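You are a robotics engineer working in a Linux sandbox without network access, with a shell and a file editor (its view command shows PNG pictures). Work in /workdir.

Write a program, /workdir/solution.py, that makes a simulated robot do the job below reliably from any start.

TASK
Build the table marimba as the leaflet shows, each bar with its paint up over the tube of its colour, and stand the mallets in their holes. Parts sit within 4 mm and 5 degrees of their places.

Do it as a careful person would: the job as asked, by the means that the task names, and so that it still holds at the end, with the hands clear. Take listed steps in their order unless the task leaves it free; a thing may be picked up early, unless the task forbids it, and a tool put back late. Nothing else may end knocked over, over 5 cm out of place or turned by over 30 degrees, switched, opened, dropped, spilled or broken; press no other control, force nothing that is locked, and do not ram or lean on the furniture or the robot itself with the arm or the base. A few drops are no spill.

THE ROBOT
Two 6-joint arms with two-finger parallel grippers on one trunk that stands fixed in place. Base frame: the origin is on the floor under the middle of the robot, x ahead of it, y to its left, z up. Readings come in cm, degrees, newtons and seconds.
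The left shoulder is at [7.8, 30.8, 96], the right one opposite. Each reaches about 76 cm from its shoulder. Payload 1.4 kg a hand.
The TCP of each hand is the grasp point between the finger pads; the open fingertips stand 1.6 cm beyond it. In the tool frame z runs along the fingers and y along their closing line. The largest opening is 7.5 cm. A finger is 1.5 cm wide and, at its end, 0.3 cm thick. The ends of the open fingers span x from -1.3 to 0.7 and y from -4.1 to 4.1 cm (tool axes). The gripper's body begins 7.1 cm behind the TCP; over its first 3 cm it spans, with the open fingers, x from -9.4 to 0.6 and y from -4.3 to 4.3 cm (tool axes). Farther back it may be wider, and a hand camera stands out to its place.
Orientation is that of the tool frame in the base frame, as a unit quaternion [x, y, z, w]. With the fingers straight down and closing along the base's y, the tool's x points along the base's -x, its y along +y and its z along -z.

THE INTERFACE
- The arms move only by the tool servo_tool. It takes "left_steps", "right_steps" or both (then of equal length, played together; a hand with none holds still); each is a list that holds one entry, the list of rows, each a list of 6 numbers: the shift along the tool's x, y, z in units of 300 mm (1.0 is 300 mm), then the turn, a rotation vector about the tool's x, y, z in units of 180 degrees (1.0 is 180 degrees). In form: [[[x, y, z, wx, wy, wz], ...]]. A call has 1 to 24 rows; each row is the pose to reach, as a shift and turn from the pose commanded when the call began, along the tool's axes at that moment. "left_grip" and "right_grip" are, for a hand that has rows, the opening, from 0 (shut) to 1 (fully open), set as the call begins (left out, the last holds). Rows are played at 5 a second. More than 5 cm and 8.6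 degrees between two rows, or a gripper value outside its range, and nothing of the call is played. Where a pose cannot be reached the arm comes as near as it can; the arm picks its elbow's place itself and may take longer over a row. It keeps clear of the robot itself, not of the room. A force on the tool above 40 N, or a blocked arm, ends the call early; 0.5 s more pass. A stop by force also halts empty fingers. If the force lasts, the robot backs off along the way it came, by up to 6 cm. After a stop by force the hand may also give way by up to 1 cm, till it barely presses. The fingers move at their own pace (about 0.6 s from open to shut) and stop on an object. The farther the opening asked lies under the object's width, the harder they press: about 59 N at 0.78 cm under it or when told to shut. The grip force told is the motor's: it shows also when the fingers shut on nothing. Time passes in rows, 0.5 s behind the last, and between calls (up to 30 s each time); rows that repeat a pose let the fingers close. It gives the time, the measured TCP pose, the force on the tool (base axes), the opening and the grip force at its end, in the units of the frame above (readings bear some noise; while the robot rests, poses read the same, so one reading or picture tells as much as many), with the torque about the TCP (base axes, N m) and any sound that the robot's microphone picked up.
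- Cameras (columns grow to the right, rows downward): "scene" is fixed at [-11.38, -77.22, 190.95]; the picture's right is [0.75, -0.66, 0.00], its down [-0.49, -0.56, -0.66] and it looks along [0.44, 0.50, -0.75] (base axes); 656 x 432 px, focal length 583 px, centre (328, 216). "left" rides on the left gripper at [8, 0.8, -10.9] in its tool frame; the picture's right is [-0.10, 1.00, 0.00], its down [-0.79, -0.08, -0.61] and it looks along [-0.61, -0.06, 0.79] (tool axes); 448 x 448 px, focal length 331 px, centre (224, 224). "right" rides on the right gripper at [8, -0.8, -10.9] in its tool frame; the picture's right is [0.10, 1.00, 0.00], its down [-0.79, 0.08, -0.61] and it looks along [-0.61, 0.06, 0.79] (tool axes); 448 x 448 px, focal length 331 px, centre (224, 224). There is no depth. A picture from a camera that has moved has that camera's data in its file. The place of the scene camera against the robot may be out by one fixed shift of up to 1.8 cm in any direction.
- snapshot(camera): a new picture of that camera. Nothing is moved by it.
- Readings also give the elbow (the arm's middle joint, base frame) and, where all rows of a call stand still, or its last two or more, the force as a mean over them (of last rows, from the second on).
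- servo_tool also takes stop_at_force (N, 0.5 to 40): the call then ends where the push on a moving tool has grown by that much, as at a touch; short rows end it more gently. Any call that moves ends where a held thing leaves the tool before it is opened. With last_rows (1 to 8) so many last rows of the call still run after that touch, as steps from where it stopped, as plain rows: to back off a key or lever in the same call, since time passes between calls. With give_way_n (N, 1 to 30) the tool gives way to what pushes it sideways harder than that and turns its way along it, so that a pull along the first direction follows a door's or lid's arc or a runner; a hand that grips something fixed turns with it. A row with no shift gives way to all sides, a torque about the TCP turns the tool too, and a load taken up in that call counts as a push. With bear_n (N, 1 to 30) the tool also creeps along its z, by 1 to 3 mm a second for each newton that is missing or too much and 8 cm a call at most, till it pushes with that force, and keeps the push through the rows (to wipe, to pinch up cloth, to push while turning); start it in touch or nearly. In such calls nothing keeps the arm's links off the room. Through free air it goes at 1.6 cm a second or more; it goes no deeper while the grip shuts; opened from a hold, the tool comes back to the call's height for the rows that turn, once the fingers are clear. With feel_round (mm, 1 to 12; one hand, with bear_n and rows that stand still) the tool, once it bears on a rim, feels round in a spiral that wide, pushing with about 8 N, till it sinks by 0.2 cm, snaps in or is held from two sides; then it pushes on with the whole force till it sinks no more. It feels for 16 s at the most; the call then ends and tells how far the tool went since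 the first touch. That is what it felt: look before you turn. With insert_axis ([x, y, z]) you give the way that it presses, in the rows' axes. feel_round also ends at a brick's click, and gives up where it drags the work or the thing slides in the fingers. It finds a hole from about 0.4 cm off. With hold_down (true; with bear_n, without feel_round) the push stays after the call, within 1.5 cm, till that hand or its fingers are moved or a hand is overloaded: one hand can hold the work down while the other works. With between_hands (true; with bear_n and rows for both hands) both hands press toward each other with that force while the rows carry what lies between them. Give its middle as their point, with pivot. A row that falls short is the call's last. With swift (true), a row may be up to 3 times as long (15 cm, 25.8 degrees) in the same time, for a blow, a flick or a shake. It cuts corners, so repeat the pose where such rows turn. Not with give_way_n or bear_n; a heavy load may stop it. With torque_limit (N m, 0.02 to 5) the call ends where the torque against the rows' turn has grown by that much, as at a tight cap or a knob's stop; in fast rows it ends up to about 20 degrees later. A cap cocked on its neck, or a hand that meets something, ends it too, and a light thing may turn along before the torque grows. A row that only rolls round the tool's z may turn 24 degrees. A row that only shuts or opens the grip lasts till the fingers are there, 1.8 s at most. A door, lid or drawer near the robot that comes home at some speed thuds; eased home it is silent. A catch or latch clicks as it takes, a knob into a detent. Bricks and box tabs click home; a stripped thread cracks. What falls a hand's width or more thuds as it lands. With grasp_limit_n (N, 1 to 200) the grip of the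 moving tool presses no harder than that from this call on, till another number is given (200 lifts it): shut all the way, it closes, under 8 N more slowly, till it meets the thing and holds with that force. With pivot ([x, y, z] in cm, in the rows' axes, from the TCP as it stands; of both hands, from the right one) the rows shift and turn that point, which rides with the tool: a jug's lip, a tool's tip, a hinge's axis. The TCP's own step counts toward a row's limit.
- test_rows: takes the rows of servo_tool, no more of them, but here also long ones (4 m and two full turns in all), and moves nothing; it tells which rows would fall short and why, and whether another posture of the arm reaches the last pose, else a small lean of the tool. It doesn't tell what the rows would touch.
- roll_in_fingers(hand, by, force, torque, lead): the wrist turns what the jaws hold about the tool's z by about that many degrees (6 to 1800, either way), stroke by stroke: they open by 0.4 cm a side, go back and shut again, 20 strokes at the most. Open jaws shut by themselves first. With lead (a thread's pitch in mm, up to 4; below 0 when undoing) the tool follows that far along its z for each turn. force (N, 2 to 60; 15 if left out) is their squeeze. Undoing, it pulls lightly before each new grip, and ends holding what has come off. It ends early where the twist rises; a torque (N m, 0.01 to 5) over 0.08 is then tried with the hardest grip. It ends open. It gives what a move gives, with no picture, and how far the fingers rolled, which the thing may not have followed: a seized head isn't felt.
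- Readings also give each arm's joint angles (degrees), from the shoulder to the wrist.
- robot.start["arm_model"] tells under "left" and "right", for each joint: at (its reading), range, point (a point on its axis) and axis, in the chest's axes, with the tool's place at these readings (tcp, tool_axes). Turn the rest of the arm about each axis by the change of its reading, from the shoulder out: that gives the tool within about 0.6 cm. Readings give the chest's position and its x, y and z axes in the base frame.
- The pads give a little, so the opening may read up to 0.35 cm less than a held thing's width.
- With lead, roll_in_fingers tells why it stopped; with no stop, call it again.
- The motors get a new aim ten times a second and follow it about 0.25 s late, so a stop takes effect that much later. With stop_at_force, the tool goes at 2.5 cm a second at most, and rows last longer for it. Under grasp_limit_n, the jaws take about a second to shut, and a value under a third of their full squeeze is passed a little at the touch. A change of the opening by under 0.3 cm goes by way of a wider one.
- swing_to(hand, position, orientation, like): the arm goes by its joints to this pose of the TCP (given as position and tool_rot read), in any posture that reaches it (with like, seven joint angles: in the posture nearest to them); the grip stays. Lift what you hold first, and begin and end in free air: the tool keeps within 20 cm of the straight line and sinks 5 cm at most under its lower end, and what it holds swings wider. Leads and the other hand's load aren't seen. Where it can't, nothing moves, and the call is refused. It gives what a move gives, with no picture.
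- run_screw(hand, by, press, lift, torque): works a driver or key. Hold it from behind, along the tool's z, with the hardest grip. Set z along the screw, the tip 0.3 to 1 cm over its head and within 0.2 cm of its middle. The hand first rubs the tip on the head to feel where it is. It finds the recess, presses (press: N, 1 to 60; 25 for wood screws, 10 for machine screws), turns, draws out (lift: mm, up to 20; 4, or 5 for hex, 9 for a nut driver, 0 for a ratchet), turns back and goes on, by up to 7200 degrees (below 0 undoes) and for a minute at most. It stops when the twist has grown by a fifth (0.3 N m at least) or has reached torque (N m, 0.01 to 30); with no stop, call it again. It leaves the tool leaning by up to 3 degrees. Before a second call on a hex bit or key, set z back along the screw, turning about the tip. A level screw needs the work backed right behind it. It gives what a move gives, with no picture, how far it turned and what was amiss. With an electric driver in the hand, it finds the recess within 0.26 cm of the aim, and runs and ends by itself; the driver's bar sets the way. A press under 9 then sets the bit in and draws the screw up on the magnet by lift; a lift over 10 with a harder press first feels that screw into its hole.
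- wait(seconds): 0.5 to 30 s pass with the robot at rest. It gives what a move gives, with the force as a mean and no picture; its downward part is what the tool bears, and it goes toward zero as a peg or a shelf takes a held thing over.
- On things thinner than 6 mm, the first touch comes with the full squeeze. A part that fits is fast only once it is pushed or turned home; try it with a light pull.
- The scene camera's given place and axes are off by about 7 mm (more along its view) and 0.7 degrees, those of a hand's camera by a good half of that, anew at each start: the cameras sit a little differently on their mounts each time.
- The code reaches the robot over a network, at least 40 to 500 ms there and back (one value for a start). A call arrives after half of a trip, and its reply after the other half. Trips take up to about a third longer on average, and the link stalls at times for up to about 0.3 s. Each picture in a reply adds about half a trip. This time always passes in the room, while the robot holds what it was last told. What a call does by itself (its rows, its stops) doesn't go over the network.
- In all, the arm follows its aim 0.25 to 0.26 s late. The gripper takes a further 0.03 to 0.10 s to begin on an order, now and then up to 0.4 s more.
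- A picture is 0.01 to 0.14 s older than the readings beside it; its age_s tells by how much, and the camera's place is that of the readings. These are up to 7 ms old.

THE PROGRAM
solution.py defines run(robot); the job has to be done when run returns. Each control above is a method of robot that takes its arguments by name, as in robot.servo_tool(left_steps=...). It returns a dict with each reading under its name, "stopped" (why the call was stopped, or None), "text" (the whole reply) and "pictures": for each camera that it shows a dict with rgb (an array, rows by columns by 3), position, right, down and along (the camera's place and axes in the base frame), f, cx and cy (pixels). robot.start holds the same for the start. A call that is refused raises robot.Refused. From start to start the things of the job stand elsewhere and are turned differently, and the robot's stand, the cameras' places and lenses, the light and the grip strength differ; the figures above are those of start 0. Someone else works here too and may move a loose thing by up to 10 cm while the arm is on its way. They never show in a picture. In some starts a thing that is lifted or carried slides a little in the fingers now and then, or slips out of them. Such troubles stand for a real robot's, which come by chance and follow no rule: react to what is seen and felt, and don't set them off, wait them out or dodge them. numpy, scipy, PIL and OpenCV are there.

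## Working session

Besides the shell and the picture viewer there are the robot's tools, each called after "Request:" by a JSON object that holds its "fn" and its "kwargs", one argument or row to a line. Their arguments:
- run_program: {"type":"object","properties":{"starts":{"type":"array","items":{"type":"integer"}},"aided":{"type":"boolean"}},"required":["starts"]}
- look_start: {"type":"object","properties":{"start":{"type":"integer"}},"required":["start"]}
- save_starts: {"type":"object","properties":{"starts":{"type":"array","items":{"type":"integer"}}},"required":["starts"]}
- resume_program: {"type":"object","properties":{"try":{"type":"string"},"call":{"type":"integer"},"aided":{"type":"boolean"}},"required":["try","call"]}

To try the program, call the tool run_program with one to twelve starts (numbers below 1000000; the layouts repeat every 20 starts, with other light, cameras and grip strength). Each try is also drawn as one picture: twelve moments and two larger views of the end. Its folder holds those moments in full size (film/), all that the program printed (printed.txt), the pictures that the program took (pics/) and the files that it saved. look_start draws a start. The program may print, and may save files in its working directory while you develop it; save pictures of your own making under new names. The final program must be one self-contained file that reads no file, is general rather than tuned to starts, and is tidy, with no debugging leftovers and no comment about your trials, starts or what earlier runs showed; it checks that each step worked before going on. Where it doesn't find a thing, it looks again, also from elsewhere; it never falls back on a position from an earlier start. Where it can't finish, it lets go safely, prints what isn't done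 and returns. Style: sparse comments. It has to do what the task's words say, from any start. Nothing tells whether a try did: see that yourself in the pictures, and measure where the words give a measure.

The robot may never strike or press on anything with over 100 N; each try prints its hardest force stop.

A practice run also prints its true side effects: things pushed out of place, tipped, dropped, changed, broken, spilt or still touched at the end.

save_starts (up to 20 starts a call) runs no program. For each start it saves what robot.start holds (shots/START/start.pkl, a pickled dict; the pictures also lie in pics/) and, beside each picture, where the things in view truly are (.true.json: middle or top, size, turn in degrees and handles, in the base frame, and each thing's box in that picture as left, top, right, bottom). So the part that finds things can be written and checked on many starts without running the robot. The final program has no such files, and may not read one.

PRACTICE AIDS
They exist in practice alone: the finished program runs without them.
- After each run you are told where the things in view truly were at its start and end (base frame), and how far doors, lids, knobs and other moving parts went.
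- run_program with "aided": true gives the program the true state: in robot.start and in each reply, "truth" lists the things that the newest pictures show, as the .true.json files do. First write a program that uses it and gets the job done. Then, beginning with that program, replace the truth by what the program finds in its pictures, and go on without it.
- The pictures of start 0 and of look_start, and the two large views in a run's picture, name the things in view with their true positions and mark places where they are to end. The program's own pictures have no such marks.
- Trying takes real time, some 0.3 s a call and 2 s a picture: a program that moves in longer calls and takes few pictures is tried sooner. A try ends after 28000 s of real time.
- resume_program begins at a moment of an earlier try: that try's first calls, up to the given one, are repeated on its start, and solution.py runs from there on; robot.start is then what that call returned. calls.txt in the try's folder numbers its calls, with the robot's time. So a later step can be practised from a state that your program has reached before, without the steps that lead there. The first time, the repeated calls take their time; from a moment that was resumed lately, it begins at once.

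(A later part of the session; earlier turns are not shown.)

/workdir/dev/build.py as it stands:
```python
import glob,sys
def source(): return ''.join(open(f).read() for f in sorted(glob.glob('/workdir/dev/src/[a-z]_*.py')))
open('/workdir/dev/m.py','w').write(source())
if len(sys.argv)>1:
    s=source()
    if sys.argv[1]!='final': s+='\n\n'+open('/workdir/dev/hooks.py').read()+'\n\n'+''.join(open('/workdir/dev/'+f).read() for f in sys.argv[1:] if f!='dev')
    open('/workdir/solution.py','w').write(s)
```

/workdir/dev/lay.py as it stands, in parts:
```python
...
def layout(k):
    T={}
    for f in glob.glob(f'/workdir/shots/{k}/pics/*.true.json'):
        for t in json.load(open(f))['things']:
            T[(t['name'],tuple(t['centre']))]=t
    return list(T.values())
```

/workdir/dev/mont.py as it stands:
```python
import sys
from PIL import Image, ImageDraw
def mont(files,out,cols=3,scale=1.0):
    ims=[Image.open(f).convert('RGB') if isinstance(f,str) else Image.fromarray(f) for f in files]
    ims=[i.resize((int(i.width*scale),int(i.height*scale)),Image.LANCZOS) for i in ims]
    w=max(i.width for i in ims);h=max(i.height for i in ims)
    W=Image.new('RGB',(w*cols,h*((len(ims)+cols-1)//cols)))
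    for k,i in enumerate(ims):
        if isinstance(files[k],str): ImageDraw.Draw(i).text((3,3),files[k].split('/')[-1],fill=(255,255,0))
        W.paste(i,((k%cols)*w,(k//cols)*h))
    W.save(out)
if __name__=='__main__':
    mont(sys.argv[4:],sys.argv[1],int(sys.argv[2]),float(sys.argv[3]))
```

```bash
cd /workdir/dev; cat src/f_world.py src/g_motion.py
```

```text
# ---------------------------------------------------------------- seeing

TABLE_TINT = np.array([0.04, 0.03, -0.07], np.float32)
LYING = turn(Y, 90)
STANCES = {'mallet': shift(z=MALLET_LEVEL) @ LYING}


class World:
    def __init__(self, robot):
        self.robot, self.belief = robot, Belief()
        self.arms = [Arm(self.belief, robot.start, name) for name in ('left', 'right')]
        self.table = Node(self.belief, None, shift(z=74.5), spread((0, 0, 1.5), 0))
        self.frame = Thing(self.belief, 'frame', 0, frame_shape())
        self.tubes = [Thing(self.belief, 'tube', k, tube_shape(k)) for k in range(8)]
        self.rails = [Thing(self.belief, 'rail', k, rail_shape()) for k in range(2)]
        self.bars = [Thing(self.belief, 'bar', k, bar_shape(k)) for k in range(8)]
        self.mallets = [Thing(self.belief, 'mallet', k, mallet_shape()) for k in range(2)]
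        self.rests = [Thing(self.belief, 'rest', k, rest_shape()) for k in range(2)]
        self.things = [self.frame, *self.tubes, *self.rails, *self.bars, *self.mallets, *self.rests]
        self.tints = {}

    def known(self, but=()):
        return [t for t in self.things if t.found and t not in but]

    def look(self, arm, wanted=()):
        """Takes a picture and updates all that it shows. Returns the things that it showed for certain."""
        picture = self.robot.snapshot(camera=arm.name)['pictures'][arm.name]
        arm.moved_to(camera_pose(picture) @ inv(arm.mount))
        return self.digest(arm, View(picture), wanted)

    def digest(self, arm, view, wanted):
        self.find_fingers(arm, view)
        self.balance(arm, view)
        seen, eye = [], inv(arm.camera.world())
        shares = {t: view.shows(place(eye @ t.world(), t.shape.edges[::4, 0] if len(t.shape.edges) else t.shape.spots)).mean()
                  for t in self.known()}
        for thing in sorted(shares, key=lambda t: (t is not self.frame, norm((eye @ t.world())[:3, 3]))):
            if shares[thing] > 0.02 and self.measure(arm, view, thing):
                seen.append(thing)
        for thing in wanted:
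            if thing not in seen and self.seek(arm, view, thing, seen):
                seen.append(thing)
        return seen

    def find_fingers(self, arm, view):
        """The fingers in the picture tell where the camera sits on the hand."""
        fingers = finger_shape(arm.opening)
        if arm.fingers_seen < 8 and arm.opening > 4 and not arm.held:
            A, doubt = self.belief.link(arm.hand, arm.camera)
            fit = view.fit(fingers, inv(arm.camera.T), doubt, Solids())
            if fit and fit.edges > 0.45:
                self.belief.learn(A, doubt, fit)
                arm.fingers_seen += 1
        view.fingers = fingers.solids.moved(inv(arm.camera.T), 0.1)
        for points in np.split(fingers.skin, [8, 15, 23, 30]):
            view.cover(place(inv(arm.camera.T), points))
        view.maps.clear()

    def blinds(self, arm, view, thing=None):
        eye = inv(arm.camera.world())
        return Solids.join([view.fingers] + [t.shape.solids.moved(eye @ t.world()) for t in self.known([thing])])

    def on_table(self, arm, view, step, height=0.0):
        """Points of a grid above the table that lie in the picture."""
        x, y = grid(np.arange(26, 86, step), np.arange(-70, 70, step))
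        points = np.c_[x, y, np.full(len(x), height)]
        seen = place(inv(arm.camera.world()) @ self.table.world(), points)
        ok = view.shows(seen) & (norm(seen) < 75)
        return points[ok], seen[ok]

    def balance(self, arm, view):
        """Colours are judged against that of the table."""
        points, seen = self.on_table(arm, view, 1.5)
        seen = seen[(points[:, X] > 36) & (points[:, X] < 76) & (abs(points[:, Y]) < 48)]
        seen = seen[~self.blinds(arm, view).hide(seen)]
        if len(seen) > 60 or arm.name not in self.tints:
            samples = view.image[view.index(seen)] if len(seen) > 60 else view.image[view.free > 0]
            self.tints[arm.name] = np.median(np.log(samples), 0) - TABLE_TINT
        view.tint = self.tints[arm.name]

    def believable(self, thing, fit, least=0.4):
        return bool(fit and fit.edges > least and fit.surprise < 40 and (fit.spots < 4 or fit.colour > -0.2))

    def measure(self, arm, view, thing):
        A, doubt = self.belief.link(thing, arm.camera)
        fit = view.fit(thing.shape, inv(arm.camera.world()) @ thing.world(), doubt, self.blinds(arm, view, thing))
        if self.believable(thing, fit) and fit.length > 15:
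            self.belief.learn(A, doubt, fit)
            return fit

    def guesses(self, arm, view, thing, stance):
        """The few poses on the table at which the thing's colours fit the picture best."""
        camera = inv(self.table.world()) @ arm.camera.world()
        shape, round_one = thing.shape, thing.kind == 'tube'
        x, y, _ = self.on_table(arm, view, 0.5 if round_one else 0.8, shape.spots[:, Z].max() if round_one else 0)[0].T
        if not len(x):
            return []
        yaws = {'frame': np.arange(-40, 41, 4), 'tube': [0], 'rail': np.arange(-90, 90, 2), 'mallet': np.arange(0, 360, 6)}
        yaws = yaws.get(thing.kind, np.arange(-90, 90, 6))
        facing = np.arctan2(y - camera[Y, 3], x - camera[X, 3]) / RAD * round_one
        places = inv(camera) @ shift(x, y) @ turn(Z, facing)
        spots = np.arange(len(shape.spots))
        if round_one:
            spots = spots[~shape.solids.moved(shift(15, 0, -25)).hide(shape.spots + [15, 0, -25])]
        rare = spots[shape.colours[spots] == shape.colours[0]] if thing.kind != 'frame' else spots
        stances = turn(Z, yaws) @ stance
        scores = np.zeros((len(yaws), len(x)), np.float32)
        for k, T in enumerate(stances):
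            few = np.nonzero(view.colour_score(shape, rare[::max(1, len(rare) // 4)], places @ T) > 0.5)[0]
            scores[k, few] = view.colour_score(shape, spots, places[few] @ T)
        best = []
        while len(best) < 3 and scores.max() > 0.25 * len(spots):
            k, i = np.unravel_index(scores.argmax(), scores.shape)
            best.append(camera @ places[i] @ stances[k])
            scores[:, np.hypot(x - x[i], y - y[i]) < 2] = 0
        return best

    def seek(self, arm, view, thing, seen):
        """Looks for the thing anywhere on the table."""
        eye, free = inv(arm.camera.world()), view.free.copy()
        others = Solids.join([view.fingers] + [t.shape.solids.moved(eye @ t.world()) for t in seen])
        before = thing.parent, thing.T, thing.found, self.belief.P.copy()
        best = None
        for T in self.guesses(arm, view, thing, STANCES.get(thing.kind, np.eye(4))):
            thing.set_on(self.table, T, (3, 3, 0.03), (0.2, 0.2, 10))
            A, doubt = self.belief.link(thing, arm.camera)
            fit = view.fit(thing.shape, eye @ thing.world(), doubt, others, seeded=True)
            if self.believable(thing, fit, 0.45 if thing is self.frame else 0.62) and fit.colour > 0.3 and fit.spots >= 0.3 * len(thing.shape.spots):
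                twin = [t for t in self.known([thing]) if t.kind == thing.kind
                        and norm(t.world()[:3, 3] - (thing.world() @ exp(fit.twist))[:3, 3]) < 1.5]
                if not twin and (best is None or fit.edges + fit.colour > best[1].edges + best[1].colour):
                    best = T, fit
        thing.parent, thing.T, thing.found, self.belief.P = before
        if best:
            thing.set_on(self.table, best[0], (3, 3, 0.03), (0.2, 0.2, 10))
            self.belief.learn(*self.belief.link(thing, arm.camera), best[1])
            return best[1]


# ---------------------------------------------------------------- moving

class Trouble(Exception):
    """A step did not work as planned."""


def eased(count):
    t = np.arange(1, count + 1) / count
    return (t + t * t * (3 - 2 * t)) / 2


def gap_between(A, B):
    d = log(inv(A) @ B)
    return norm(d[..., :3]), norm(d[..., 3:])


class Rig(World):
    def play(self, moves, grips=None, **options):
        """Plays commanded poses, {arm: stack}. Returns False if the robot stopped short."""
        length = max(map(len, moves.values()))
        ways = {arm: np.concatenate([[arm.command], way] + [way[-1:]] * (length - len(way))) for arm, way in moves.items()}
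        splits = np.ceil(np.max([np.array(gap_between(w[:-1], w[1:])) / [[4.6], [8]] for w in ways.values()], (0, 1)) + 1e-6)
        ways = {arm: np.concatenate([between(a, b, np.arange(1, n + 1) / n) for a, b, n in zip(w, w[1:], splits)])
                for arm, w in ways.items()}
        for rows in np.array_split(np.arange(int(splits.sum())), np.ceil(splits.sum() / 24)):
            call = {arm.name + '_steps': [(log(inv(arm.command) @ way[rows]) / np.repeat([30, 180], 3)).tolist()]
                    for arm, way in ways.items()}
            call.update({arm.name + '_grip': float(np.clip(w / FULL_OPENING, 0, 1)) for arm, w in (grips or {}).items()})
            reply = self.robot.servo_tool(**call, **options)
            short = bool(reply['stopped']) or 'as far as' in reply['text'] or 'now the measured' in reply['text']
            for arm in self.arms:
                arm.read(reply)
                if arm in ways:
                    arm.command = tool_pose(reply, arm.name) if short else ways[arm][rows[-1]]
            if short:
                return False
        return True

    def follow(self, paths, grips=None, **options):
        """Follows paths of true joint angles, {arm: stack}."""
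        return self.play({arm: arm.commands(path) for arm, path in paths.items()}, grips, **options)

    def glide(self, goals, pace=1.5, grips=None, **options):
        """Moves hands along straight lines, through one goal or a list of them."""
        goals = {arm: np.concatenate([[arm.pose()], np.reshape(g, (-1, 4, 4))]) for arm, g in goals.items()}
        counts = np.max([np.array(gap_between(g[:-1], g[1:])) / [[pace], [3 * pace]] for g in goals.values()], (0, 1))
        paths = {}
        for arm, g in goals.items():
            paths[arm], room = arm.solve(np.concatenate([between(a, b, eased(int(n) + 1)) for a, b, n in zip(g, g[1:], counts)]))
            if room.min() < min(0, arm.solve(g[0])[1] - 0.5):
                raise Trouble(f'the {arm.name} arm cannot reach that far')
        return self.follow(paths, grips, **options)

    def settle(self, goals, within=0.1, tries=4, point=None):
        """Repeats small moves till the hands, or a point that rides on them, are at their goals."""
        for _ in range(tries):
            off = {arm: goal for arm, goal in goals.items() if self.miss(arm, goal, point) > within}
            if not off:
                return True
            self.glide(off)
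        return all(self.miss(arm, goal, point) <= within for arm, goal in goals.items())

    def miss(self, arm, goal, point=None):
        point = np.zeros(3) if point is None else point
        return max(norm((place(arm.pose(), point) - place(goal, point)) * [1, 1, 0.5]), gap_between(arm.pose(), goal)[1] / 20)

    def grip(self, grips, **options):
        self.play({arm: np.array([arm.command] * 3) for arm in grips}, grips, **options)

    def obstacles(self, but=()):
        things = [t for t in self.known(but) if not any(t is arm.held for arm in self.arms)]
        return Solids.join([t.shape.fences.moved(t.world()) for t in things])

    def clearance(self, arm, poses, obstacles, opening=None, load=None):
        """The gap between the arm, with its load, and all else, at each hand pose."""
        centres, radii = arm.balls(poses, opening)
        if load:
            points = load.shape.outline(np.array([99.0, 0, 0]))[0][::5]
            centres = np.concatenate([centres, place(poses @ load.T, points)], 1)
            radii = np.r_[radii, np.zeros(len(points))]
        return np.minimum(obstacles.distance(centres, radii), (centres[..., Z] - radii).min(1) - self.table.T[Z, 3])

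    def apart(self, arm, poses, other_pose=None):
        """The gap to the other arm."""
        other = self.arms[arm is self.arms[0]]
        mine, theirs = arm.balls(poses), other.balls((other.pose() if other_pose is None else other_pose).reshape(-1, 4, 4))
        a, b = np.nonzero(mine[1])[0], np.nonzero(theirs[1])[0]
        return (norm(mine[0][:, a, None] - theirs[0][:, None, b]) - mine[1][a, None] - theirs[1][b]).min((1, 2))

    def raised(self, arm, T, height):
        """The pose lifted to a height, and drawn in toward the shoulder as far as the reach demands."""
        inward = unit((arm.base - T)[:3, 3] * [1, 1, 0])
        poses = shift(*(np.outer([0, 1, 2, 4, 6, 9, -3, -6], inward) + [0, 0, max(height - T[Z, 3], 0)]).T) @ T
        ok = arm.solve(poses)[1] > 1
        return poses[ok.argmax()] if ok.any() else T

    def route(self, arm, goal, opening=None):
        """The lowest path of joint angles to the goal that keeps clear of everything, or None."""
        start, obstacles, best = arm.pose(), self.obstacles(), (-0.4, None)
        opening = max(arm.opening, opening or 0)
        ends = self.clearance(arm, np.array([start, goal]), obstacles, opening, arm.held)
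        low = min(start[Z, 3], goal[Z, 3])
        for height in [0, *np.arange(low + 2.5, 112, 2.5)]:
            up, over = self.raised(arm, start, height), self.raised(arm, goal, height)
            legs = [arm.solve(between(a, b, np.linspace(0, 1, 2 + int(gap_between(a, b)[0]))))[0] for a, b in ((start, up), (over, goal))]
            count = int(max(gap_between(up, over)[0] * 1.2, abs(legs[1][0] - legs[0][-1]).max() / 2)) + 2
            path = np.r_[legs[0], np.linspace(legs[0][-1], legs[1][0], count), legs[1]]
            poses = arm.at(path)
            steps = np.array(gap_between(poses[:-1], poses[1:]))
            way = np.r_[0, np.cumsum(np.maximum(steps[0], steps[1] / 2))]
            wanted = np.minimum(2.2, np.minimum(ends[0] + 0.3 * np.maximum(way - 3, 0), ends[1] + 0.3 * np.maximum(way[-1] - way - 3, 0)))
            spare = min((self.clearance(arm, poses, obstacles, opening, arm.held) - wanted).min(), self.apart(arm, poses).min() - 2)
            if spare > best[0]:
                slow = np.minimum(np.minimum(way, way[-1] - way) / 5 + 0.4, 1)
                time = np.r_[0, np.cumsum(np.diff(way) / slow[1:])] + 1e-9 * np.arange(len(way))
                rows = int(time[-1] / 3.2) + 1
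                best = spare, np.array([np.interp(np.arange(1, rows + 1) / rows * time[-1], time, q) for q in path.T]).T
            if spare > -0.15:
                break
        return best[1]

    def travel(self, arm, goal, opening=None):
        path = self.route(arm, goal, opening) if arm.solve(goal)[1] > 0 else None
        if path is None:
            raise Trouble(f'no free way for the {arm.name} arm')
        if not self.follow({arm: path}, None if opening is None else {arm: opening}):
            raise Trouble(f'the {arm.name} arm was stopped on its way')

    def park(self, arm):
        goal = shift(30, 42 * arm.side, 100) @ reaching(15 * arm.side, 0)
        if gap_between(arm.pose(), goal)[0] > 5:
            self.travel(arm, goal)

    def take_turn(self, arm):
        self.park(self.arms[arm is self.arms[0]])

    def view_from(self, arm, x, y, z, tilt, wanted=(), swing=0.0):
        heading = np.arctan2(y - arm.base[Y, 3], x - arm.base[X, 3]) / RAD * 0.6 + swing
        poses = shift(x, y, z) @ reaching(heading, np.arange(tilt, 60))
        self.travel(arm, poses[(arm.solve(poses)[1] > 4).argmax()], 0)
        return self.look(arm, wanted)

    def missing(self):
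        return [t for t in self.things if not t.found]

    def survey(self):
        for arm in self.arms:
            self.digest(arm, View(self.robot.start['pictures'][arm.name]), [])
        for arm in self.arms[::-1]:
            self.take_turn(arm)
            self.view_from(arm, 47, 3 + 12 * arm.side, 100, 5, [self.frame])
            middle = self.frame.T[Y, 3] if self.frame.found else 3
            for x, y, z, tilt in ((52, 14, 97, 10), (39, 10, 95, -5), (37, 36, 97, -5), (52, 35, 94, 5)):
                self.view_from(arm, x, middle + y * arm.side, z, tilt, self.missing())
```

```bash
cd /workdir/dev; cat src/hooks.py hooks.py 2>/dev/null; cat x1.py src/x1.py 2>/dev/null; cat pv.py; cat lay.py; ls /workdir /workdir/runs
```

```text
# ================= development hooks (not part of the final program)
import pickle as _pk, time as _tm, os as _os, traceback as _tb
np.set_printoptions(suppress=True, precision=2, linewidth=220)
DEV = dict(calls=0, pics=0, t=0, f=None)
def say(*a):
    if DEV['f'] is None: DEV['f'] = open('log.txt', 'a', buffering=1)
    print(f"[{DEV['calls']} t={DEV['t']:.0f}]", *a, file=DEV['f'])
def get_state(w):
    ix = {id(n): k for k, n in enumerate(w.belief.nodes)}
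    def enc(v): return ('node', ix[id(v)]) if id(v) in ix else ('val', v)
    def st(o): return {k: enc(v) for k, v in o.__dict__.items() if k not in ('belief', 'shape', 'slot')}
    return _pk.dumps(dict(P=w.belief.P, nodes=[st(n) for n in w.belief.nodes], arms=[st(a) for a in w.arms], extra={k: getattr(w, k) for k in ('tints', 'region') if hasattr(w, k)}))
def set_state(w, s):
    s = _pk.loads(s); n = len(s['P']); w.belief.P[:] = 0; w.belief.P[:n, :n] = s['P']
    for o, d in list(zip(w.belief.nodes, s['nodes'])) + list(zip(w.arms, s['arms'])):
        for k, (kind, v) in d.items(): setattr(o, k, w.belief.nodes[v] if kind == 'node' else v)
    w.__dict__.update(s['extra'])
class Spy:
    def __init__(s, robot): s.r = robot; s.start = robot.start; s.Refused = robot.Refused; s.last = None
    def __getattr__(s, name):
        def call(**kw):
            r = getattr(s.r, name)(**kw); DEV['calls'] += 1; DEV['t'] = r.get('t', DEV['t']); s.last = r
            if name == 'snapshot': DEV['pic'] = r['pictures'][kw['camera']]; DEV['truth'] = r.get('truth')
            else:
                DEV['reply'] = r
                for l in r['text'].split('\n'):
                    if l and not (l.startswith(('t:', 'left_', 'right_', 'chest')) or 'joints allow' in l): say('   >>', l)
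            return r
        return call
_digest, _measure, _seek, _fit, _follow = World.digest, World.measure, World.seek, View.fit, Rig.follow
def _f(s, shape, T, doubt, others, seeded=False):
    f = _fit(s, shape, T, doubt, others, seeded); s.__dict__.setdefault('fits', []).append((shape, T, f, seeded)); return f
View.fit = _f
def fits_text(w, view, seen):
    names = {id(t.shape): ('+' if t in seen else '-') + t.name for t in w.things}
    return ' | '.join(f"{'?' * sd}{names.get(id(s), 'fing')} {f.length:.0f} e{f.edges:.2f} c{f.colour:.1f}/{f.spots} s{f.surprise:.0f}" for s, T, f, sd in view.__dict__.get('fits', []) if f)
def _d(w, arm, view, wanted):
    if DEV.get('offline'): return _digest(w, arm, view, wanted)
    _os.makedirs('st', exist_ok=True); n = DEV['pics']; DEV['pics'] += 1; before = get_state(w); t0 = _tm.process_time(); p0 = arm.pose()
    seen = _digest(w, arm, view, wanted)
    pic = dict(DEV.get('pic') or w.robot.start['pictures'][arm.name]); pic['rgb'] = cv2.imencode('.png', pic['rgb'])[1]
    _pk.dump(dict(before=before, after=get_state(w), arm=arm.name, pic=pic, wanted=[w.things.index(t) for t in wanted], seen=[w.things.index(t) for t in seen], truth=DEV.get('truth'), calls=DEV['calls']), open(f'st/{n}.pkl', 'wb'))
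    say(f'PIC {n} {arm.name} at', arm.pose()[:3, 3], 'corr', log(inv(p0) @ arm.pose()), f'{_tm.process_time() - t0:.1f}s', fits_text(w, view, seen))
    return seen
World.digest = _d
def _fo(w, paths, grips=None, **o):
    q0 = {a: a.joints.true() for a in paths}
    ok = _follow(w, paths, grips, **o)
    for a, p in paths.items():
        g = a.at(p[-1]); last = p[-1] - (p[-2] if len(p) > 1 else q0[a])
        say(f'mv {a.name} n={len(p)} to', g[:3, 3], 'err', a.pose()[:3, 3] - g[:3, 3], 'dq', a.joints.true() - p[-1], 'last', last, 'F', a.force, 'w', a.opening, '' if ok else 'SHORT')
    return ok
Rig.follow = _fo
def checkpoint(w, tag):
    _os.makedirs('ck', exist_ok=True); _pk.dump(get_state(w), open(f"ck/{DEV['calls']}.pkl", 'wb')); say('CHECKPOINT', DEV['calls'], tag)
def resume(w, folder):
    """restores the checkpoint whose arm readings match robot.start"""
    import glob
    best = None
    for f in glob.glob(folder + '/ck/*.pkl'):
        s = _pk.load(open(f, 'rb')); set_state(w, s)
        d = sum(abs(a.joints.q - inverse(a.base, tool_pose(w.robot.start, a.name))[0]).sum() for a in w.arms)
        if best is None or d < best[0]: best = (d, f, s)
    set_state(w, best[2]); DEV['calls'] = int(_os.path.basename(best[1])[:-4]); say('RESUMED', best[:2])
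    for a in w.arms: a.read(w.robot.start)
def listing(w):
    for t in w.things:
        T = t.world(); say('   ', t.name, t.found, T[:3, 3], 'yaw %.1f' % yaw_of(T))
    for a in w.arms: say('   ', a.name, 'off', a.joints.offset, 'cam', log(inv(a.mount) @ a.camera.T), 'sd', np.sqrt(np.diag(a.hand.belief.P)[a.joints.slot]))
    say('    table', w.table.T[2, 3])
def run(robot):
    w = Rig(Spy(robot))
    try:
        w.survey(); listing(w); checkpoint(w, 'survey')
        print('missing', [t.name for t in w.missing()])
        arm = w.arms[0]; T = w.frame.world() @ shift(0, 11, 19) @ reaching(-10, 45)
        w.travel(arm, T); w.look(arm)
        for k in range(24):
            g = shift(*RANDOM.normal(size=3) * [.15, .15, .3]) @ T
            w.glide({arm: g})
            if k % 4 == 0: w.look(arm)
    except Exception:
        say(_tb.format_exc()); print(_tb.format_exc())
"""pv.py RUN n n n [-r]: overlays of logged pictures (-r: digest again with the current code)"""
import sys,pickle,time
exec(open('/workdir/dev/m.py').read()); exec(open('/workdir/dev/hooks.py').read()); DEV['offline']=True
from mont import mont
from show import overlay
class R: pass
_r=R(); _r.start=pickle.load(open('/workdir/shots/0/start.pkl','rb'))
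import builtins
def say(*a): print(*a)
def load(run,n,when='after'):
    d=pickle.load(open(f'/workdir/runs/{run}/st/{n}.pkl','rb')); w=Rig(_r); set_state(w,d[when]); pic=dict(d['pic']); pic['rgb']=cv2.imdecode(pic['rgb'],1)
    a=w.arms[d['arm']=='right']; return w,a,View(pic),d
def picture(run,n,redo=False,s=2):
    w,a,v,d=load(run,n,'before' if redo else 'after')
    if redo:
        t0=time.time(); seen=w.digest(a,v,[w.things[i] for i in d['wanted']]); print(n,f'{time.time()-t0:.1f}s',fits_text(w,v,seen))
    else: seen=[w.things[i] for i in d['seen']]; a.fingers_seen=99; w.find_fingers(a,v)
    eye=inv(a.camera.world())
    im=overlay(v,[(t.shape,eye@t.world(),w.blinds(a,v,t),(0,255,0) if t in seen else (255,0,255)) for t in w.known()],s)
    cv2.putText(im,f'{run} {n}',(5,20),0,.6,(255,255,0),1); return im
if __name__=='__main__':
    redo='-r' in sys.argv; s=1 if '-s' in sys.argv else 2; ims=[]
    for x in sys.argv[1:]:
        if '_start' in x: run=x
        elif x[0]!='-': ims.append(picture(run,int(x),redo,s))
    mont(ims,'/workdir/tmp/a.png',4 if s==1 else 2,1)
import json,glob,numpy as np
def layout(k):
    T={}
    for f in glob.glob(f'/workdir/shots/{k}/pics/*.true.json'):
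        for t in json.load(open(f))['things']:
            T[(t['name'],tuple(t['centre']))]=t
    return list(T.values())
/workdir:
dev
pics
runs
shots
solution.py
start0
tmp

/workdir/runs:
002_start1
003_start0
004_start0
005_start0
005_start4
005_start7
006_start0
006_start13
006_start14
006_start8
007_start0
007_start1
007_start2
007_start3
007_start4
007_start5
007_start6
007_start7
```

View /workdir/start0/pics/000_scene.png

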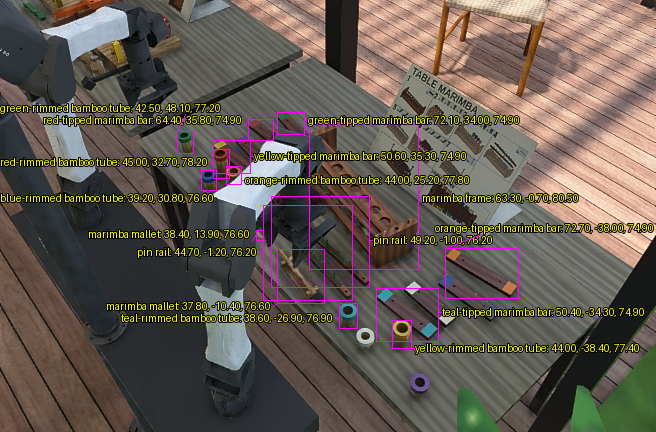

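```bash
cd /workdir/dev; cat x1.py; cat show.py mont.py; python -c "
from lay import *
for k in (0,8):
    print(k)
    for t in layout(k): print({a:b for a,b in t.items() if a!='box'})
" | cut -c1-250; cat ../runs/006_start8/log.txt | cut -c1-330 | head -70
```

```text
def run(robot):
    w = Rig(Spy(robot))
    try:
        w.survey(); listing(w); checkpoint(w, 'survey')
        print('missing', [t.name for t in w.missing()])
        arm = w.arms[0]; T = w.frame.world() @ shift(0, 11, 19) @ reaching(-10, 45)
        w.travel(arm, T); w.look(arm)
        for k in range(24):
            g = shift(*RANDOM.normal(size=3) * [.15, .15, .3]) @ T
            w.glide({arm: g})
            if k % 4 == 0: w.look(arm)
    except Exception:
        say(_tb.format_exc()); print(_tb.format_exc())
from m import *
from mont import mont
np.set_printoptions(suppress=True,precision=2,linewidth=200)
def camera_of(pic): return pose(Rotation.from_matrix(np.c_[pic['right'],pic['down'],pic['along']]),pic['position'])
def overlay(v,items,s=2,gamma=.75,col=(0,255,0)):
    im=cv2.resize((255*((v.image-20).clip(0,255)/255.)**gamma).astype(np.uint8),None,fx=s,fy=s,interpolation=cv2.INTER_CUBIC)
    for it in items:
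        shape,T,others=it[:3]
        for u in v.edges(shape,T,others)[1]:
            x,y=((u+.5)*s-.5).round().astype(int); im[y,x:x+2]=it[3] if len(it)>3 else col
    return im[::-1,::-1].copy()
import sys
from PIL import Image, ImageDraw
def mont(files,out,cols=3,scale=1.0):
    ims=[Image.open(f).convert('RGB') if isinstance(f,str) else Image.fromarray(f) for f in files]
    ims=[i.resize((int(i.width*scale),int(i.height*scale)),Image.LANCZOS) for i in ims]
    w=max(i.width for i in ims);h=max(i.height for i in ims)
    W=Image.new('RGB',(w*cols,h*((len(ims)+cols-1)//cols)))
    for k,i in enumerate(ims):
        if isinstance(files[k],str): ImageDraw.Draw(i).text((3,3),files[k].split('/')[-1],fill=(255,255,0))
        W.paste(i,((k%cols)*w,(k//cols)*h))
    W.save(out)
if __name__=='__main__':
    mont(sys.argv[4:],sys.argv[1],int(sys.argv[2]),float(sys.argv[3]))
0
{'name': 'marimba frame', 'centre': [63.3, -0.7, 80.5], 'size': [42.0, 15.3, 12.4], 'yaw': -99.0, 'tilt': 0, 'foot_top_z': [74.3, 86.7]}
{'name': 'pin rail', 'centre': [44.7, -1.2, 76.2], 'size': [42.6, 1.4, 3.9], 'yaw': -94.0, 'tilt': 0, 'foot_top_z': [74.3, 78.2]}
{'name': 'marimba mallet', 'centre': [38.4, 13.9, 76.6], 'size': [2.5, 2.4, 18.8], 'yaw': -3.0, 'tilt': 90, 'foot_top_z': [75.0, 78.1]}
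{'name': 'pin rail', 'centre': [49.2, -1.0, 76.2], 'size': [42.6, 1.4, 3.9], 'yaw': -90.0, 'tilt': 0, 'foot_top_z': [74.3, 78.2]}
{'name': 'marimba mallet', 'centre': [37.8, -10.4, 76.6], 'size': [2.5, 2.4, 18.8], 'yaw': -5.0, 'tilt': 90, 'foot_top_z': [75.0, 78.1]}
{'name': 'red-rimmed bamboo tube', 'centre': [45.0, 32.7, 78.2], 'size': [3.9, 3.9, 7.9], 'yaw': -89.0, 'tilt': 0, 'foot_top_z': [74.3, 82.2]}
{'name': 'red-tipped marimba bar', 'centre': [64.4, 35.8, 74.9], 'size': [3.6, 19.0, 1.2], 'yaw': 2.0, 'tilt': 0, 'foot_top_z': [74.3, 75.5]}
{'name': 'orange-rimmed bamboo tube', 'centre': [44.0, 25.2, 77.8], 'size': [3.9, 3.9, 7.0], 'yaw': -90.0, 'tilt': 0, 'foot_top_z': [74.3, 81.3]}
{'name': 'orange-tipped marimba bar', 'centre': [72.7, -38.0, 74.9], 'size': [3.6, 18.2, 1.2], 'yaw': 9.0, 'tilt': 0, 'foot_top_z': [74.3, 75.5]}
{'name': 'yellow-rimmed bamboo tube', 'centre': [44.0, -38.4, 77.4], 'size': [3.9, 3.9, 6.2], 'yaw': -90.0, 'tilt': 0, 'foot_top_z': [74.3, 80.5]}
{'name': 'yellow-tipped marimba bar', 'centre': [50.6, 35.3, 74.9], 'size': [3.6, 17.4, 1.2], 'yaw': 1.0, 'tilt': 0, 'foot_top_z': [74.3, 75.5]}
{'name': 'green-rimmed bamboo tube', 'centre': [42.5, 48.1, 77.2], 'size': [3.9, 3.9, 5.9], 'yaw': -69.0, 'tilt': 0, 'foot_top_z': [74.3, 80.2]}
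{'name': 'green-tipped marimba bar', 'centre': [72.1, 34.0, 74.9], 'size': [3.6, 16.6, 1.2], 'yaw': -10.0, 'tilt': 0, 'foot_top_z': [74.3, 75.5]}
{'name': 'teal-rimmed bamboo tube', 'centre': [38.6, -26.9, 76.9], 'size': [3.9, 3.9, 5.2], 'yaw': -80.0, 'tilt': 0, 'foot_top_z': [74.3, 79.5]}
{'name': 'teal-tipped marimba bar', 'centre': [50.4, -34.3, 74.9], 'size': [3.6, 15.8, 1.2], 'yaw': 3.0, 'tilt': 0, 'foot_top_z': [74.3, 75.5]}
{'name': 'blue-rimmed bamboo tube', 'centre': [39.2, 30.8, 76.6], 'size': [3.9, 3.9, 4.7], 'yaw': -90.0, 'tilt': 0, 'foot_top_z': [74.3, 79.0]}
8
{'name': 'marimba frame', 'centre': [57.8, 11.9, 80.5], 'size': [42.0, 15.3, 12.4], 'yaw': -92.0, 'tilt': 0, 'foot_top_z': [74.3, 86.7]}
{'name': 'pin rail', 'centre': [41.1, 14.2, 76.2], 'size': [42.6, 1.4, 3.9], 'yaw': -90.0, 'tilt': 0, 'foot_top_z': [74.3, 78.2]}
{'name': 'marimba mallet', 'centre': [33.8, 24.9, 76.6], 'size': [2.5, 2.4, 18.8], 'yaw': 10.0, 'tilt': 90, 'foot_top_z': [75.0, 78.1]}
{'name': 'pin rail', 'centre': [44.9, 14.7, 76.2], 'size': [42.6, 1.4, 3.9], 'yaw': -91.0, 'tilt': 0, 'foot_top_z': [74.3, 78.2]}
{'name': 'marimba mallet', 'centre': [34.1, 1.4, 76.6], 'size': [2.5, 2.4, 18.8], 'yaw': 8.0, 'tilt': 90, 'foot_top_z': [75.0, 78.1]}
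{'name': 'red-rimmed bamboo tube', 'centre': [39.7, 52.4, 78.2], 'size': [3.9, 3.9, 7.9], 'yaw': -91.0, 'tilt': 0, 'foot_top_z': [74.3, 82.2]}
{'name': 'red-tipped marimba bar', 'centre': [59.2, 50.8, 74.9], 'size': [3.6, 19.0, 1.2], 'yaw': 0.0, 'tilt': 0, 'foot_top_z': [74.3, 75.5]}
{'name': 'orange-rimmed bamboo tube', 'centre': [36.3, 38.6, 77.8], 'size': [3.9, 3.9, 7.0], 'yaw': -77.0, 'tilt': 0, 'foot_top_z': [74.3, 81.3]}
{'name': 'orange-tipped marimba bar', 'centre': [76.4, -19.7, 74.9], 'size': [3.6, 18.2, 1.2], 'yaw': 0.0, 'tilt': 0, 'foot_top_z': [74.3, 75.5]}
{'name': 'yellow-rimmed bamboo tube', 'centre': [37.1, -23.4, 77.4], 'size': [3.9, 3.9, 6.2], 'yaw': -84.0, 'tilt': 0, 'foot_top_z': [74.3, 80.5]}
{'name': 'yellow-tipped marimba bar', 'centre': [46.3, 50.5, 74.9], 'size': [3.6, 17.4, 1.2], 'yaw': 5.0, 'tilt': 0, 'foot_top_z': [74.3, 75.5]}
{'name': 'green-rimmed bamboo tube', 'centre': [38.4, 63.1, 77.2], 'size': [3.9, 3.9, 5.9], 'yaw': -119.0, 'tilt': 0, 'foot_top_z': [74.3, 80.2]}
{'name': 'green-tipped marimba bar', 'centre': [67.0, 52.4, 74.9], 'size': [3.6, 16.6, 1.2], 'yaw': -12.0, 'tilt': 0, 'foot_top_z': [74.3, 75.5]}
{'name': 'teal-rimmed bamboo tube', 'centre': [34.1, -11.8, 76.9], 'size': [3.9, 3.9, 5.2], 'yaw': -91.0, 'tilt': 0, 'foot_top_z': [74.3, 79.5]}
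{'name': 'teal-tipped marimba bar', 'centre': [45.7, -20.2, 74.9], 'size': [3.6, 15.8, 1.2], 'yaw': 8.0, 'tilt': 0, 'foot_top_z': [74.3, 75.5]}
{'name': 'blue-rimmed bamboo tube', 'centre': [34.7, 46.2, 76.6], 'size': [3.9, 3.9, 4.7], 'yaw': -109.0, 'tilt': 0, 'foot_top_z': [74.3, 79.0]}
[0 t=0] PIC 0 left at [25.51 47.   99.58] corr [ 0.  0.  0.  0. -0.  0.] 0.1s fing 145 e0.91 c0.0/0 s7
[0 t=0] PIC 1 right at [ 26.61  -7.64 102.96] corr [ 0.  0.  0. -0. -0. -0.] 0.1s fing 156 e0.90 c0.0/0 s2
[1 t=2] mv left n=4 to [ 30.  42. 100.] err [-0.25 -0.11 -0.1 ] dq [-0.02 -0.18  0.52  0.13  0.03 -0.1 ] last [-1.66  0.66 -0.91  0.24 -0.12  4.09] F [ 0.6  0.3 -0.2] w 7.49 
[2 t=5] mv right n=10 to [ 47.  -9. 100.] err [-0.12 -0.08 -0.12] dq [-0.02 -0.45  1.06 -0.4   0.02  0.04] last [-0.85  2.37 -3.01 -0.22 -0.17  1.85] F [ 0.5 -0.5 -0.5] w 0.0 
[3 t=5] PIC 2 right at [46.86 -9.08 99.89] corr [ 0. -0. -0. -0. -0. -0.] 0.1s 
[4 t=8] mv right n=3 to [ 52. -11.  97.] err [-0.1   0.07  0.27] dq [ 0.12  0.22 -1.07  0.85 -0.04 -0.03] last [-1.05  1.65 -1.27 -1.16  0.    0.44] F [1.8 0.2 0.3] w 0.0 
[5 t=8] PIC 3 right at [ 51.85 -10.99  97.28] corr [ 0. -0.  0. -0. -0. -0.] 1.1s ?-white tube 39 e0.31 c0.3/21 s0 | ?-white tube 45 e0.32 c0.1/22 s0 | ?-white tube 42 e0.23 c0.2/22 s0 | ?-white bar 30 e0.48 c1.0/4 s0 | ?-white bar 86 e0.29 c-0.0/16 s0 | ?-white bar 78 e0.40 c0.1/16 s0 | ?-mallet 15 e0.48 c0.9/18 s0 | ?-mallet 1
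[6 t=12] mv right n=6 to [39. -7. 95.] err [ 0.1  -0.08 -0.16] dq [-0.09  0.24 -0.03 -0.08 -0.14  0.2 ] last [ 1.   -0.95  2.18  0.4   0.27 -0.35] F [1.1 0.4 0.3] w 0.0 
[7 t=12] PIC 4 right at [39.74 -6.81 95.  ] corr [-0.73 -0.02 -0.13  0.26 -2.01  0.38] 1.6s ?+frame 446 e0.90 c0.8/29 s1 | ?+rail 349 e0.70 c1.0/17 s0 | ?+rail 374 e0.78 c0.8/19 s0 | ?+rail 349 e0.69 c1.0/17 s1 | ?+rail 349 e0.71 c1.0/17 s0 | ?+rail 374 e0.77 c0.8/19 s0 | ?+rail 349 e0.70 c1.0/17 s1 | ?+teal bar 150 e0.84 c0.7/1
[8 t=17] mv right n=10 to [ 37.   -32.99  97.  ] err [ 0.1  -0.11  0.26] dq [-0.07  0.15 -0.84  0.56 -0.16  0.12] last [-2.19 -1.02  1.39  0.01  0.05  0.84] F [ 0.3 -0.1 -0.1] w 0.0 
[9 t=17] PIC 5 right at [ 37.16 -33.17  97.36] corr [-0.1  -0.06 -0.06 -0.53 -0.35 -1.17] 0.8s +frame 63 e0.90 c1.0/2 s2 | +teal bar 153 e0.77 c1.0/16 s1 | ?+yellow tube 92 e0.91 c1.0/22 s1 | ?+purple tube 74 e0.95 c0.7/19 s0 | ?-white tube 82 e0.94 c0.3/20 s0 | ?+blue bar 62 e0.87 c1.0/8 s0 | ?+white bar 99 e0.80 c1.0/14 s0 | ?
[10 t=21] mv right n=6 to [ 52.02 -32.01  93.93] err [-0.4  -0.09  0.22] dq [-0.14 -1.29  1.83 -0.42  0.05  0.09] last [ 0.3   2.77 -3.85 -0.2  -0.   -0.22] F [1.  0.6 0.4] w 0.0 
[11 t=21] PIC 6 right at [ 51.51 -31.9   94.37] corr [ 0.02  0.16 -0.2  -0.27 -0.1  -0.64] 0.5s +teal bar 51 e0.75 c1.0/3 s0 | +white bar 187 e0.69 c1.0/16 s6 | +blue bar 163 e0.84 c1.0/16 s4 | ?-white tube 49 e0.18 c0.4/22 s0 | ?-white tube 52 e0.15 c0.4/22 s0 | ?-white tube 52 e0.12 c0.3/22 s0 | ?+orange bar 78 e0.99 c1.0/9 s0
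[12 t=25] mv right n=9 to [ 30.02 -41.99  99.93] err [-0.01  0.02  0.31] dq [ 0.19 -0.59 -0.12  0.07 -0.26  0.01] last [-1.35 -2.34  2.78  0.08 -0.01  0.51] F [ 0.2 -0.5  0.8] w 0.0 
[13 t=28] mv left n=12 to [ 47.  15. 100.] err [-0.05  0.03  0.02] dq [-0.02 -0.03 -0.01  0.13  0.1  -0.01] last [-1.61  1.09 -1.6   0.03  0.06  0.64] F [ 1.  -0.6  0.8] w 0.0 
[14 t=28] PIC 7 left at [46.87 15.57 99.44] corr [ 0.32  0.56  0.51 -1.67  2.16  0.77] 0.2s +frame 1172 e0.86 c0.9/43 s9 | +rail 75 e0.62 c1.0/2 s0 | +rail 251 e0.61 c1.0/12 s0 | +orange bar 96 e0.95 c1.0/16 s4
[15 t=31] mv left n=5 to [51.91 26.07 96.97] err [ 0.08 -0.07 -0.13] dq [-0.14 -0.12  0.53 -0.58  0.17 -0.07] last [ 1.71  0.89 -0.91 -0.05 -0.32 -0.58] F [0.2 0.1 0.2] w 0.0 
[16 t=31] PIC 8 left at [51.95 25.89 96.93] corr [ 0.03 -0.1  -0.11  0.09  0.21 -0.31] 0.5s +frame 773 e0.85 c0.7/23 s2 | -orange bar 15 e0.95 c1.0/1 s0 | ?-white tube 45 e0.18 c0.5/22 s0 | ?-white tube 47 e0.23 c0.5/22 s0 | ?-white tube 50 e0.14 c0.5/22 s0 | ?+purple bar 56 e0.89 c1.0/5 s2 | ?-mallet 10 e0.50 c0.5/14 s0 | ?-mal
[17 t=34] mv left n=6 to [38.87 22.11 94.97] err [0.05 0.02 0.04] dq [ 0.05 -0.24  0.19 -0.31 -0.03 -0.19] last [-0.65 -1.56  3.12 -0.2  -0.06  0.21] F [ 0.9 -0.2  0.8] w 0.0 
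[18 t=34] PIC 9 left at [39.38 21.94 95.11] corr [-0.46 -0.09 -0.16 -0.09 -0.26  0.16] 0.6s +frame 498 e0.83 c0.8/34 s4 | +rail 487 e0.72 c1.0/21 s1 | +rail 504 e0.68 c1.0/25 s1 | +mallet 42 e0.92 c0.9/9 s0 | +rest 107 e0.53 c1.0/4 s4 | +purple bar 67 e0.88 c1.0/6 s1 | ?-mallet 81 e0.21 c0.2/23 s0 | ?+rest 92 e0.58 c1.0/5 s0 | ?
[19 t=39] mv left n=10 to [36.78 48.05 96.91] err [-0.09  0.02 -0.05] dq [-0.03  0.35 -0.32  0.47  0.24 -0.13] last [ 2.07  0.08 -0.36  0.17  0.04 -0.75] F [-0.6 -0.2 -1.4] w 0.0 
[20 t=39] PIC 10 left at [36.62 47.55 97.16] corr [ 0.25 -0.46 -0.3   0.52  0.12 -0.23] 0.5s +frame 174 e0.86 c1.0/5 s7 | +rest 35 e0.82 c1.0/2 s3 | +purple bar 77 e0.96 c0.6/10 s0 | +rail 118 e0.72 c1.0/8 s0 | +rail 129 e0.79 c1.0/9 s0 | ?+red tube 95 e0.95 c0.9/22 s0 | ?+orange tube 95 e0.97 c0.9/23 s1 | ?+green tube 88 e0.92 
[21 t=42] mv left n=6 to [51.95 47.32 93.91] err [0.18 0.27 0.05] dq [ 0.17  0.5  -1.02  0.07  0.08 -0.24] last [-0.81  2.2  -3.18 -0.65 -0.2   0.26] F [1.2 0.2 0.5] w 0.0 
[22 t=42] PIC 11 left at [52.1  47.21 94.01] corr [ 0.09 -0.35 -0.1  -0.15  0.12  0.24] 0.3s +frame 92 e0.95 c0.0/0 s3 | +purple bar 154 e0.85 c0.8/16 s2 | +red bar 198 e0.96 c0.9/16 s0 | ?-white tube 62 e0.18 c0.6/22 s0 | ?-white tube 49 e0.25 c0.5/22 s0 | ?-white tube 50 e0.17 c0.5/22 s0 | ?+green bar 149 e0.83 c0.9/16 s0
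[22 t=42]     frame True [57.69 12.2  74.33] yaw -1.9
[22 t=42]     red tube True [39.17 52.54 74.28] yaw 30.6
[22 t=42]     orange tube True [35.91 38.72 74.29] yaw -47.4
[22 t=42]     yellow tube True [ 37.42 -23.28  74.29] yaw 54.2
[22 t=42]     green tube True [37.73 63.31 74.28] yaw 63.4
[22 t=42]     teal tube False [0. 0. 0.] yaw 0.0
[22 t=42]     blue tube True [34.2  46.31 74.29] yaw 2.7
[22 t=42]     purple tube True [ 38.84 -30.35  74.29] yaw 21.6
[22 t=42]     white tube False [0. 0. 0.] yaw 0.0
[22 t=42]     rail True [40.99 14.34 74.3 ] yaw 0.8
[22 t=42]     rail True [44.77 14.85 74.28] yaw 0.1
[22 t=42]     red bar True [58.69 51.18 74.28] yaw -89.7
[22 t=42]     orange bar True [ 76.82 -19.27  74.28] yaw -88.9
[22 t=42]     yellow bar True [45.82 50.7  74.28] yaw -84.7
[22 t=42]     green bar True [66.55 52.97 74.28] yaw 78.8
[22 t=42]     teal bar True [ 46.03 -20.06  74.28] yaw -81.7
[22 t=42]     blue bar True [ 60.51 -19.91  74.28] yaw -81.6
[22 t=42]     purple bar True [52.44 45.11 74.27] yaw 96.3
[22 t=42]     white bar True [ 52.83 -21.47  74.27] yaw 89.7
[22 t=42]     mallet True [34.07  1.51 76.59] yaw 97.3
[22 t=42]     mallet False [0. 0. 0.] yaw 0.0
[22 t=42]     rest True [34.07  1.34 74.27] yaw -81.6
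[22 t=42]     rest True [33.49 25.13 74.28] yaw -79.6
[22 t=42]     left off [-0.25  0.86 -0.74  2.19  1.35 -0.29] cam [ 0.21  0.24 -0.94 -0.11  0.1   0.  ] sd [0.23 0.39 0.72 0.65 0.25 0.37]
[22 t=42]     right off [ 0.61 -0.39  0.18 -1.6  -0.27  1.35] cam [-0.44 -0.03 -0.02 -0.33 -0.14  0.08] sd [0.26 0.44 0.76 0.68 0.29 0.42]
[22 t=42]     table 74.28485023319074
[22 t=42] CHECKPOINT 22 survey
[23 t=46] mv left n=10 to [58.17 23.47 93.33] err [0.09 0.19 0.19] dq [ 0.24 -0.05 -0.29  0.19 -0.14 -0.18] last [-1.35 -1.35  2.85 -3.06 -0.12  0.22] F [-1.8  1.3 -0.5] w 0.0 
[24 t=46] PIC 12 left at [58.34 23.86 93.38] corr [ 0.06  0.29  0.11 -0.24  0.27  0.25] 0.1s +frame 197 e0.96 c0.0/0 s4
[25 t=48] mv left n=1 to [57.79 22.98 93.1 ] err [ 0.05  0.16 -0.15] dq [ 0.22  0.33 -0.3   0.27 -0.25 -0.4 ] last [-1.16 -0.83  1.96 -1.21  0.73  0.98] F [-0.2  0.1  0.7] w 0.0 
[26 t=48] PIC 13 left at [57.82 23.02 92.9 ] corr [ 0.01 -0.02  0.04 -0.02  0.11  0.05] 0.1s +frame 246 e0.97 c0.0/0 s1 | +orange bar 17 e0.96 c1.0/2 s0
[27 t=50] mv left n=1 to [57.82 23.21 93.28] err [ 0.01 -0.08 -0.15] dq [-0.1   0.23 -0.08  0.01  0.04 -0.06] last [ 0.2  -0.52  0.13 -0.03  0.07  0.16] F [0.  0.4 0.4] w 0.0 
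[28 t=51] mv left n=1 to [58.22 23.13 93.46] err [-0.09  0.02  0.1 ] dq [ 0.01 -0.38  0.44 -0.27 -0.03 -0.13] last [ 0.06  0.57 -1.52  0.79 -0.01  0.08] F [-0.7 -0.5 -0.7] w 0.0 
[29 t=52] mv left n=1 to [58.19 23.08 93.27] err [-0.02  0.1   0.09] dq [ 0.07 -0.2   0.15 -0.07  0.07 -0.14] last [-0.08  0.44 -0.09 -0.13  0.09  0.16] F [-1.6  0.5  0. ] w 0.0 
[30 t=54] mv left n=1 to [58.16 23.36 93.28] err [-0.06 -0.11 -0.12] dq [-0.09  0.04  0.16 -0.07 -0.09  0.01] last [ 0.3   0.06  0.03  0.06 -0.33 -0.13] F [ 0.  -0.5 -0.2] w 0.0 
[31 t=54] PIC 14 left at [58.11 23.34 93.14] corr [ 0.01  0.11  0.01 -0.07  0.04 -0.05] 0.1s +frame 227 e0.95 c0.0/0 s2 | -orange bar 12 e0.94 c1.0/1 s0
[32 t=56] mv left n=1 to [58.11 23.15 93.26] err [-0.05  0.19 -0.16] dq [ 0.21  0.09  0.1   0.08 -0.09 -0.13] last [-0.31 -0.13  0.05 -0.14  0.4   0.16] F [-0.1 -0.4 -0.9] w 0.0 
[33 t=58] mv left n=1 to [57.85 22.9  93.66] err [-0.09  0.02 -0.18] dq [ 0.04 -0.05  0.42 -0.27 -0.16 -0.19] last [-0.57 -0.8   0.02  0.5   0.35  0.38] F [-0.5  0.2 -1.2] w 0.0 
[34 t=59] mv left n=1 to [58.22 23.27 93.75] err [-0.06 -0.1   0.07] dq [-0.13 -0.05 -0.17  0.37  0.   -0.16] last [ 0.51  0.73 -1.62  0.82 -0.23 -0.21] F [-0.7 -1.3  0. ] w 0.0 
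[35 t=60] mv left n=1 to [58.19 23.26 93.3 ] err [ 0.13 -0.14  0.39] dq [-0.12 -0.06 -0.65  0.43 -0.07  0.  ] last [ 0.12  0.26  0.91 -1.3   0.02  0.16] F [0.1 0.7 0.4] w 0.0 
[36 t=60] PIC 15 left at [58.33 23.17 93.68] corr [-0.02  0.08  0.   -0.09  0.02  0.02] 0.1s +frame 184 e0.95 c0.0/0 s1 | -orange bar 12 e0.94 c1.0/1 s0
[37 t=62] mv left n=1 to [58.1  23.23 93.32] err [ 0.15 -0.    0.12] dq [ 0.01  0.17 -0.47  0.15  0.01 -0.02] last [-0.01 -0.14  0.9  -0.51  0.22  0.14] F [-0.5  0.2 -0.2] w 0.0 
[38 t=64] mv left n=1 to [58.09 23.18 93.3 ] err [0.15 0.03 0.15] dq [ 0.08  0.11 -0.39  0.09 -0.1  -0.03] last [-0.08 -0.18  0.53 -0.21  0.05  0.07] F [ 0.9  0.1 -0.3] w 0.0 
[39 t=65] mv left n=1 to [58.06 23.2  93.05] err [0.14 0.01 0.28] dq [-0.05  0.01 -0.56  0.35  0.25  0.  ] last [-0.05 -0.03  0.86 -0.63  0.08  0.01] F [ 0.9  0.5 -0.3] w 0.0 
[40 t=66] mv left n=1 to [57.97 23.16 93.44] err [-0.13 -0.09 -0.12] dq [ 0.01  0.18 -0.29  0.68 -0.38 -0.06] last [-0.01 -0.4   0.25  0.35 -0.2   0.04] F [-0.9 -0.6 -1.3] w 0.0 
[41 t=66] PIC 16 left at [57.81 22.93 93.27] corr [ 0.03 -0.1   0.03  0.07  0.05  0.  ] 0.1s +frame 232 e0.96 c0.0/0 s2 | +orange bar 20 e0.95 c1.0/2 s0
```

```bash
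cd /workdir/dev; python build.py; python pv.py 006_start8 2 3 4 5 6 7 8 9 10 11 12 13 -s
```

```text
(no output)
```

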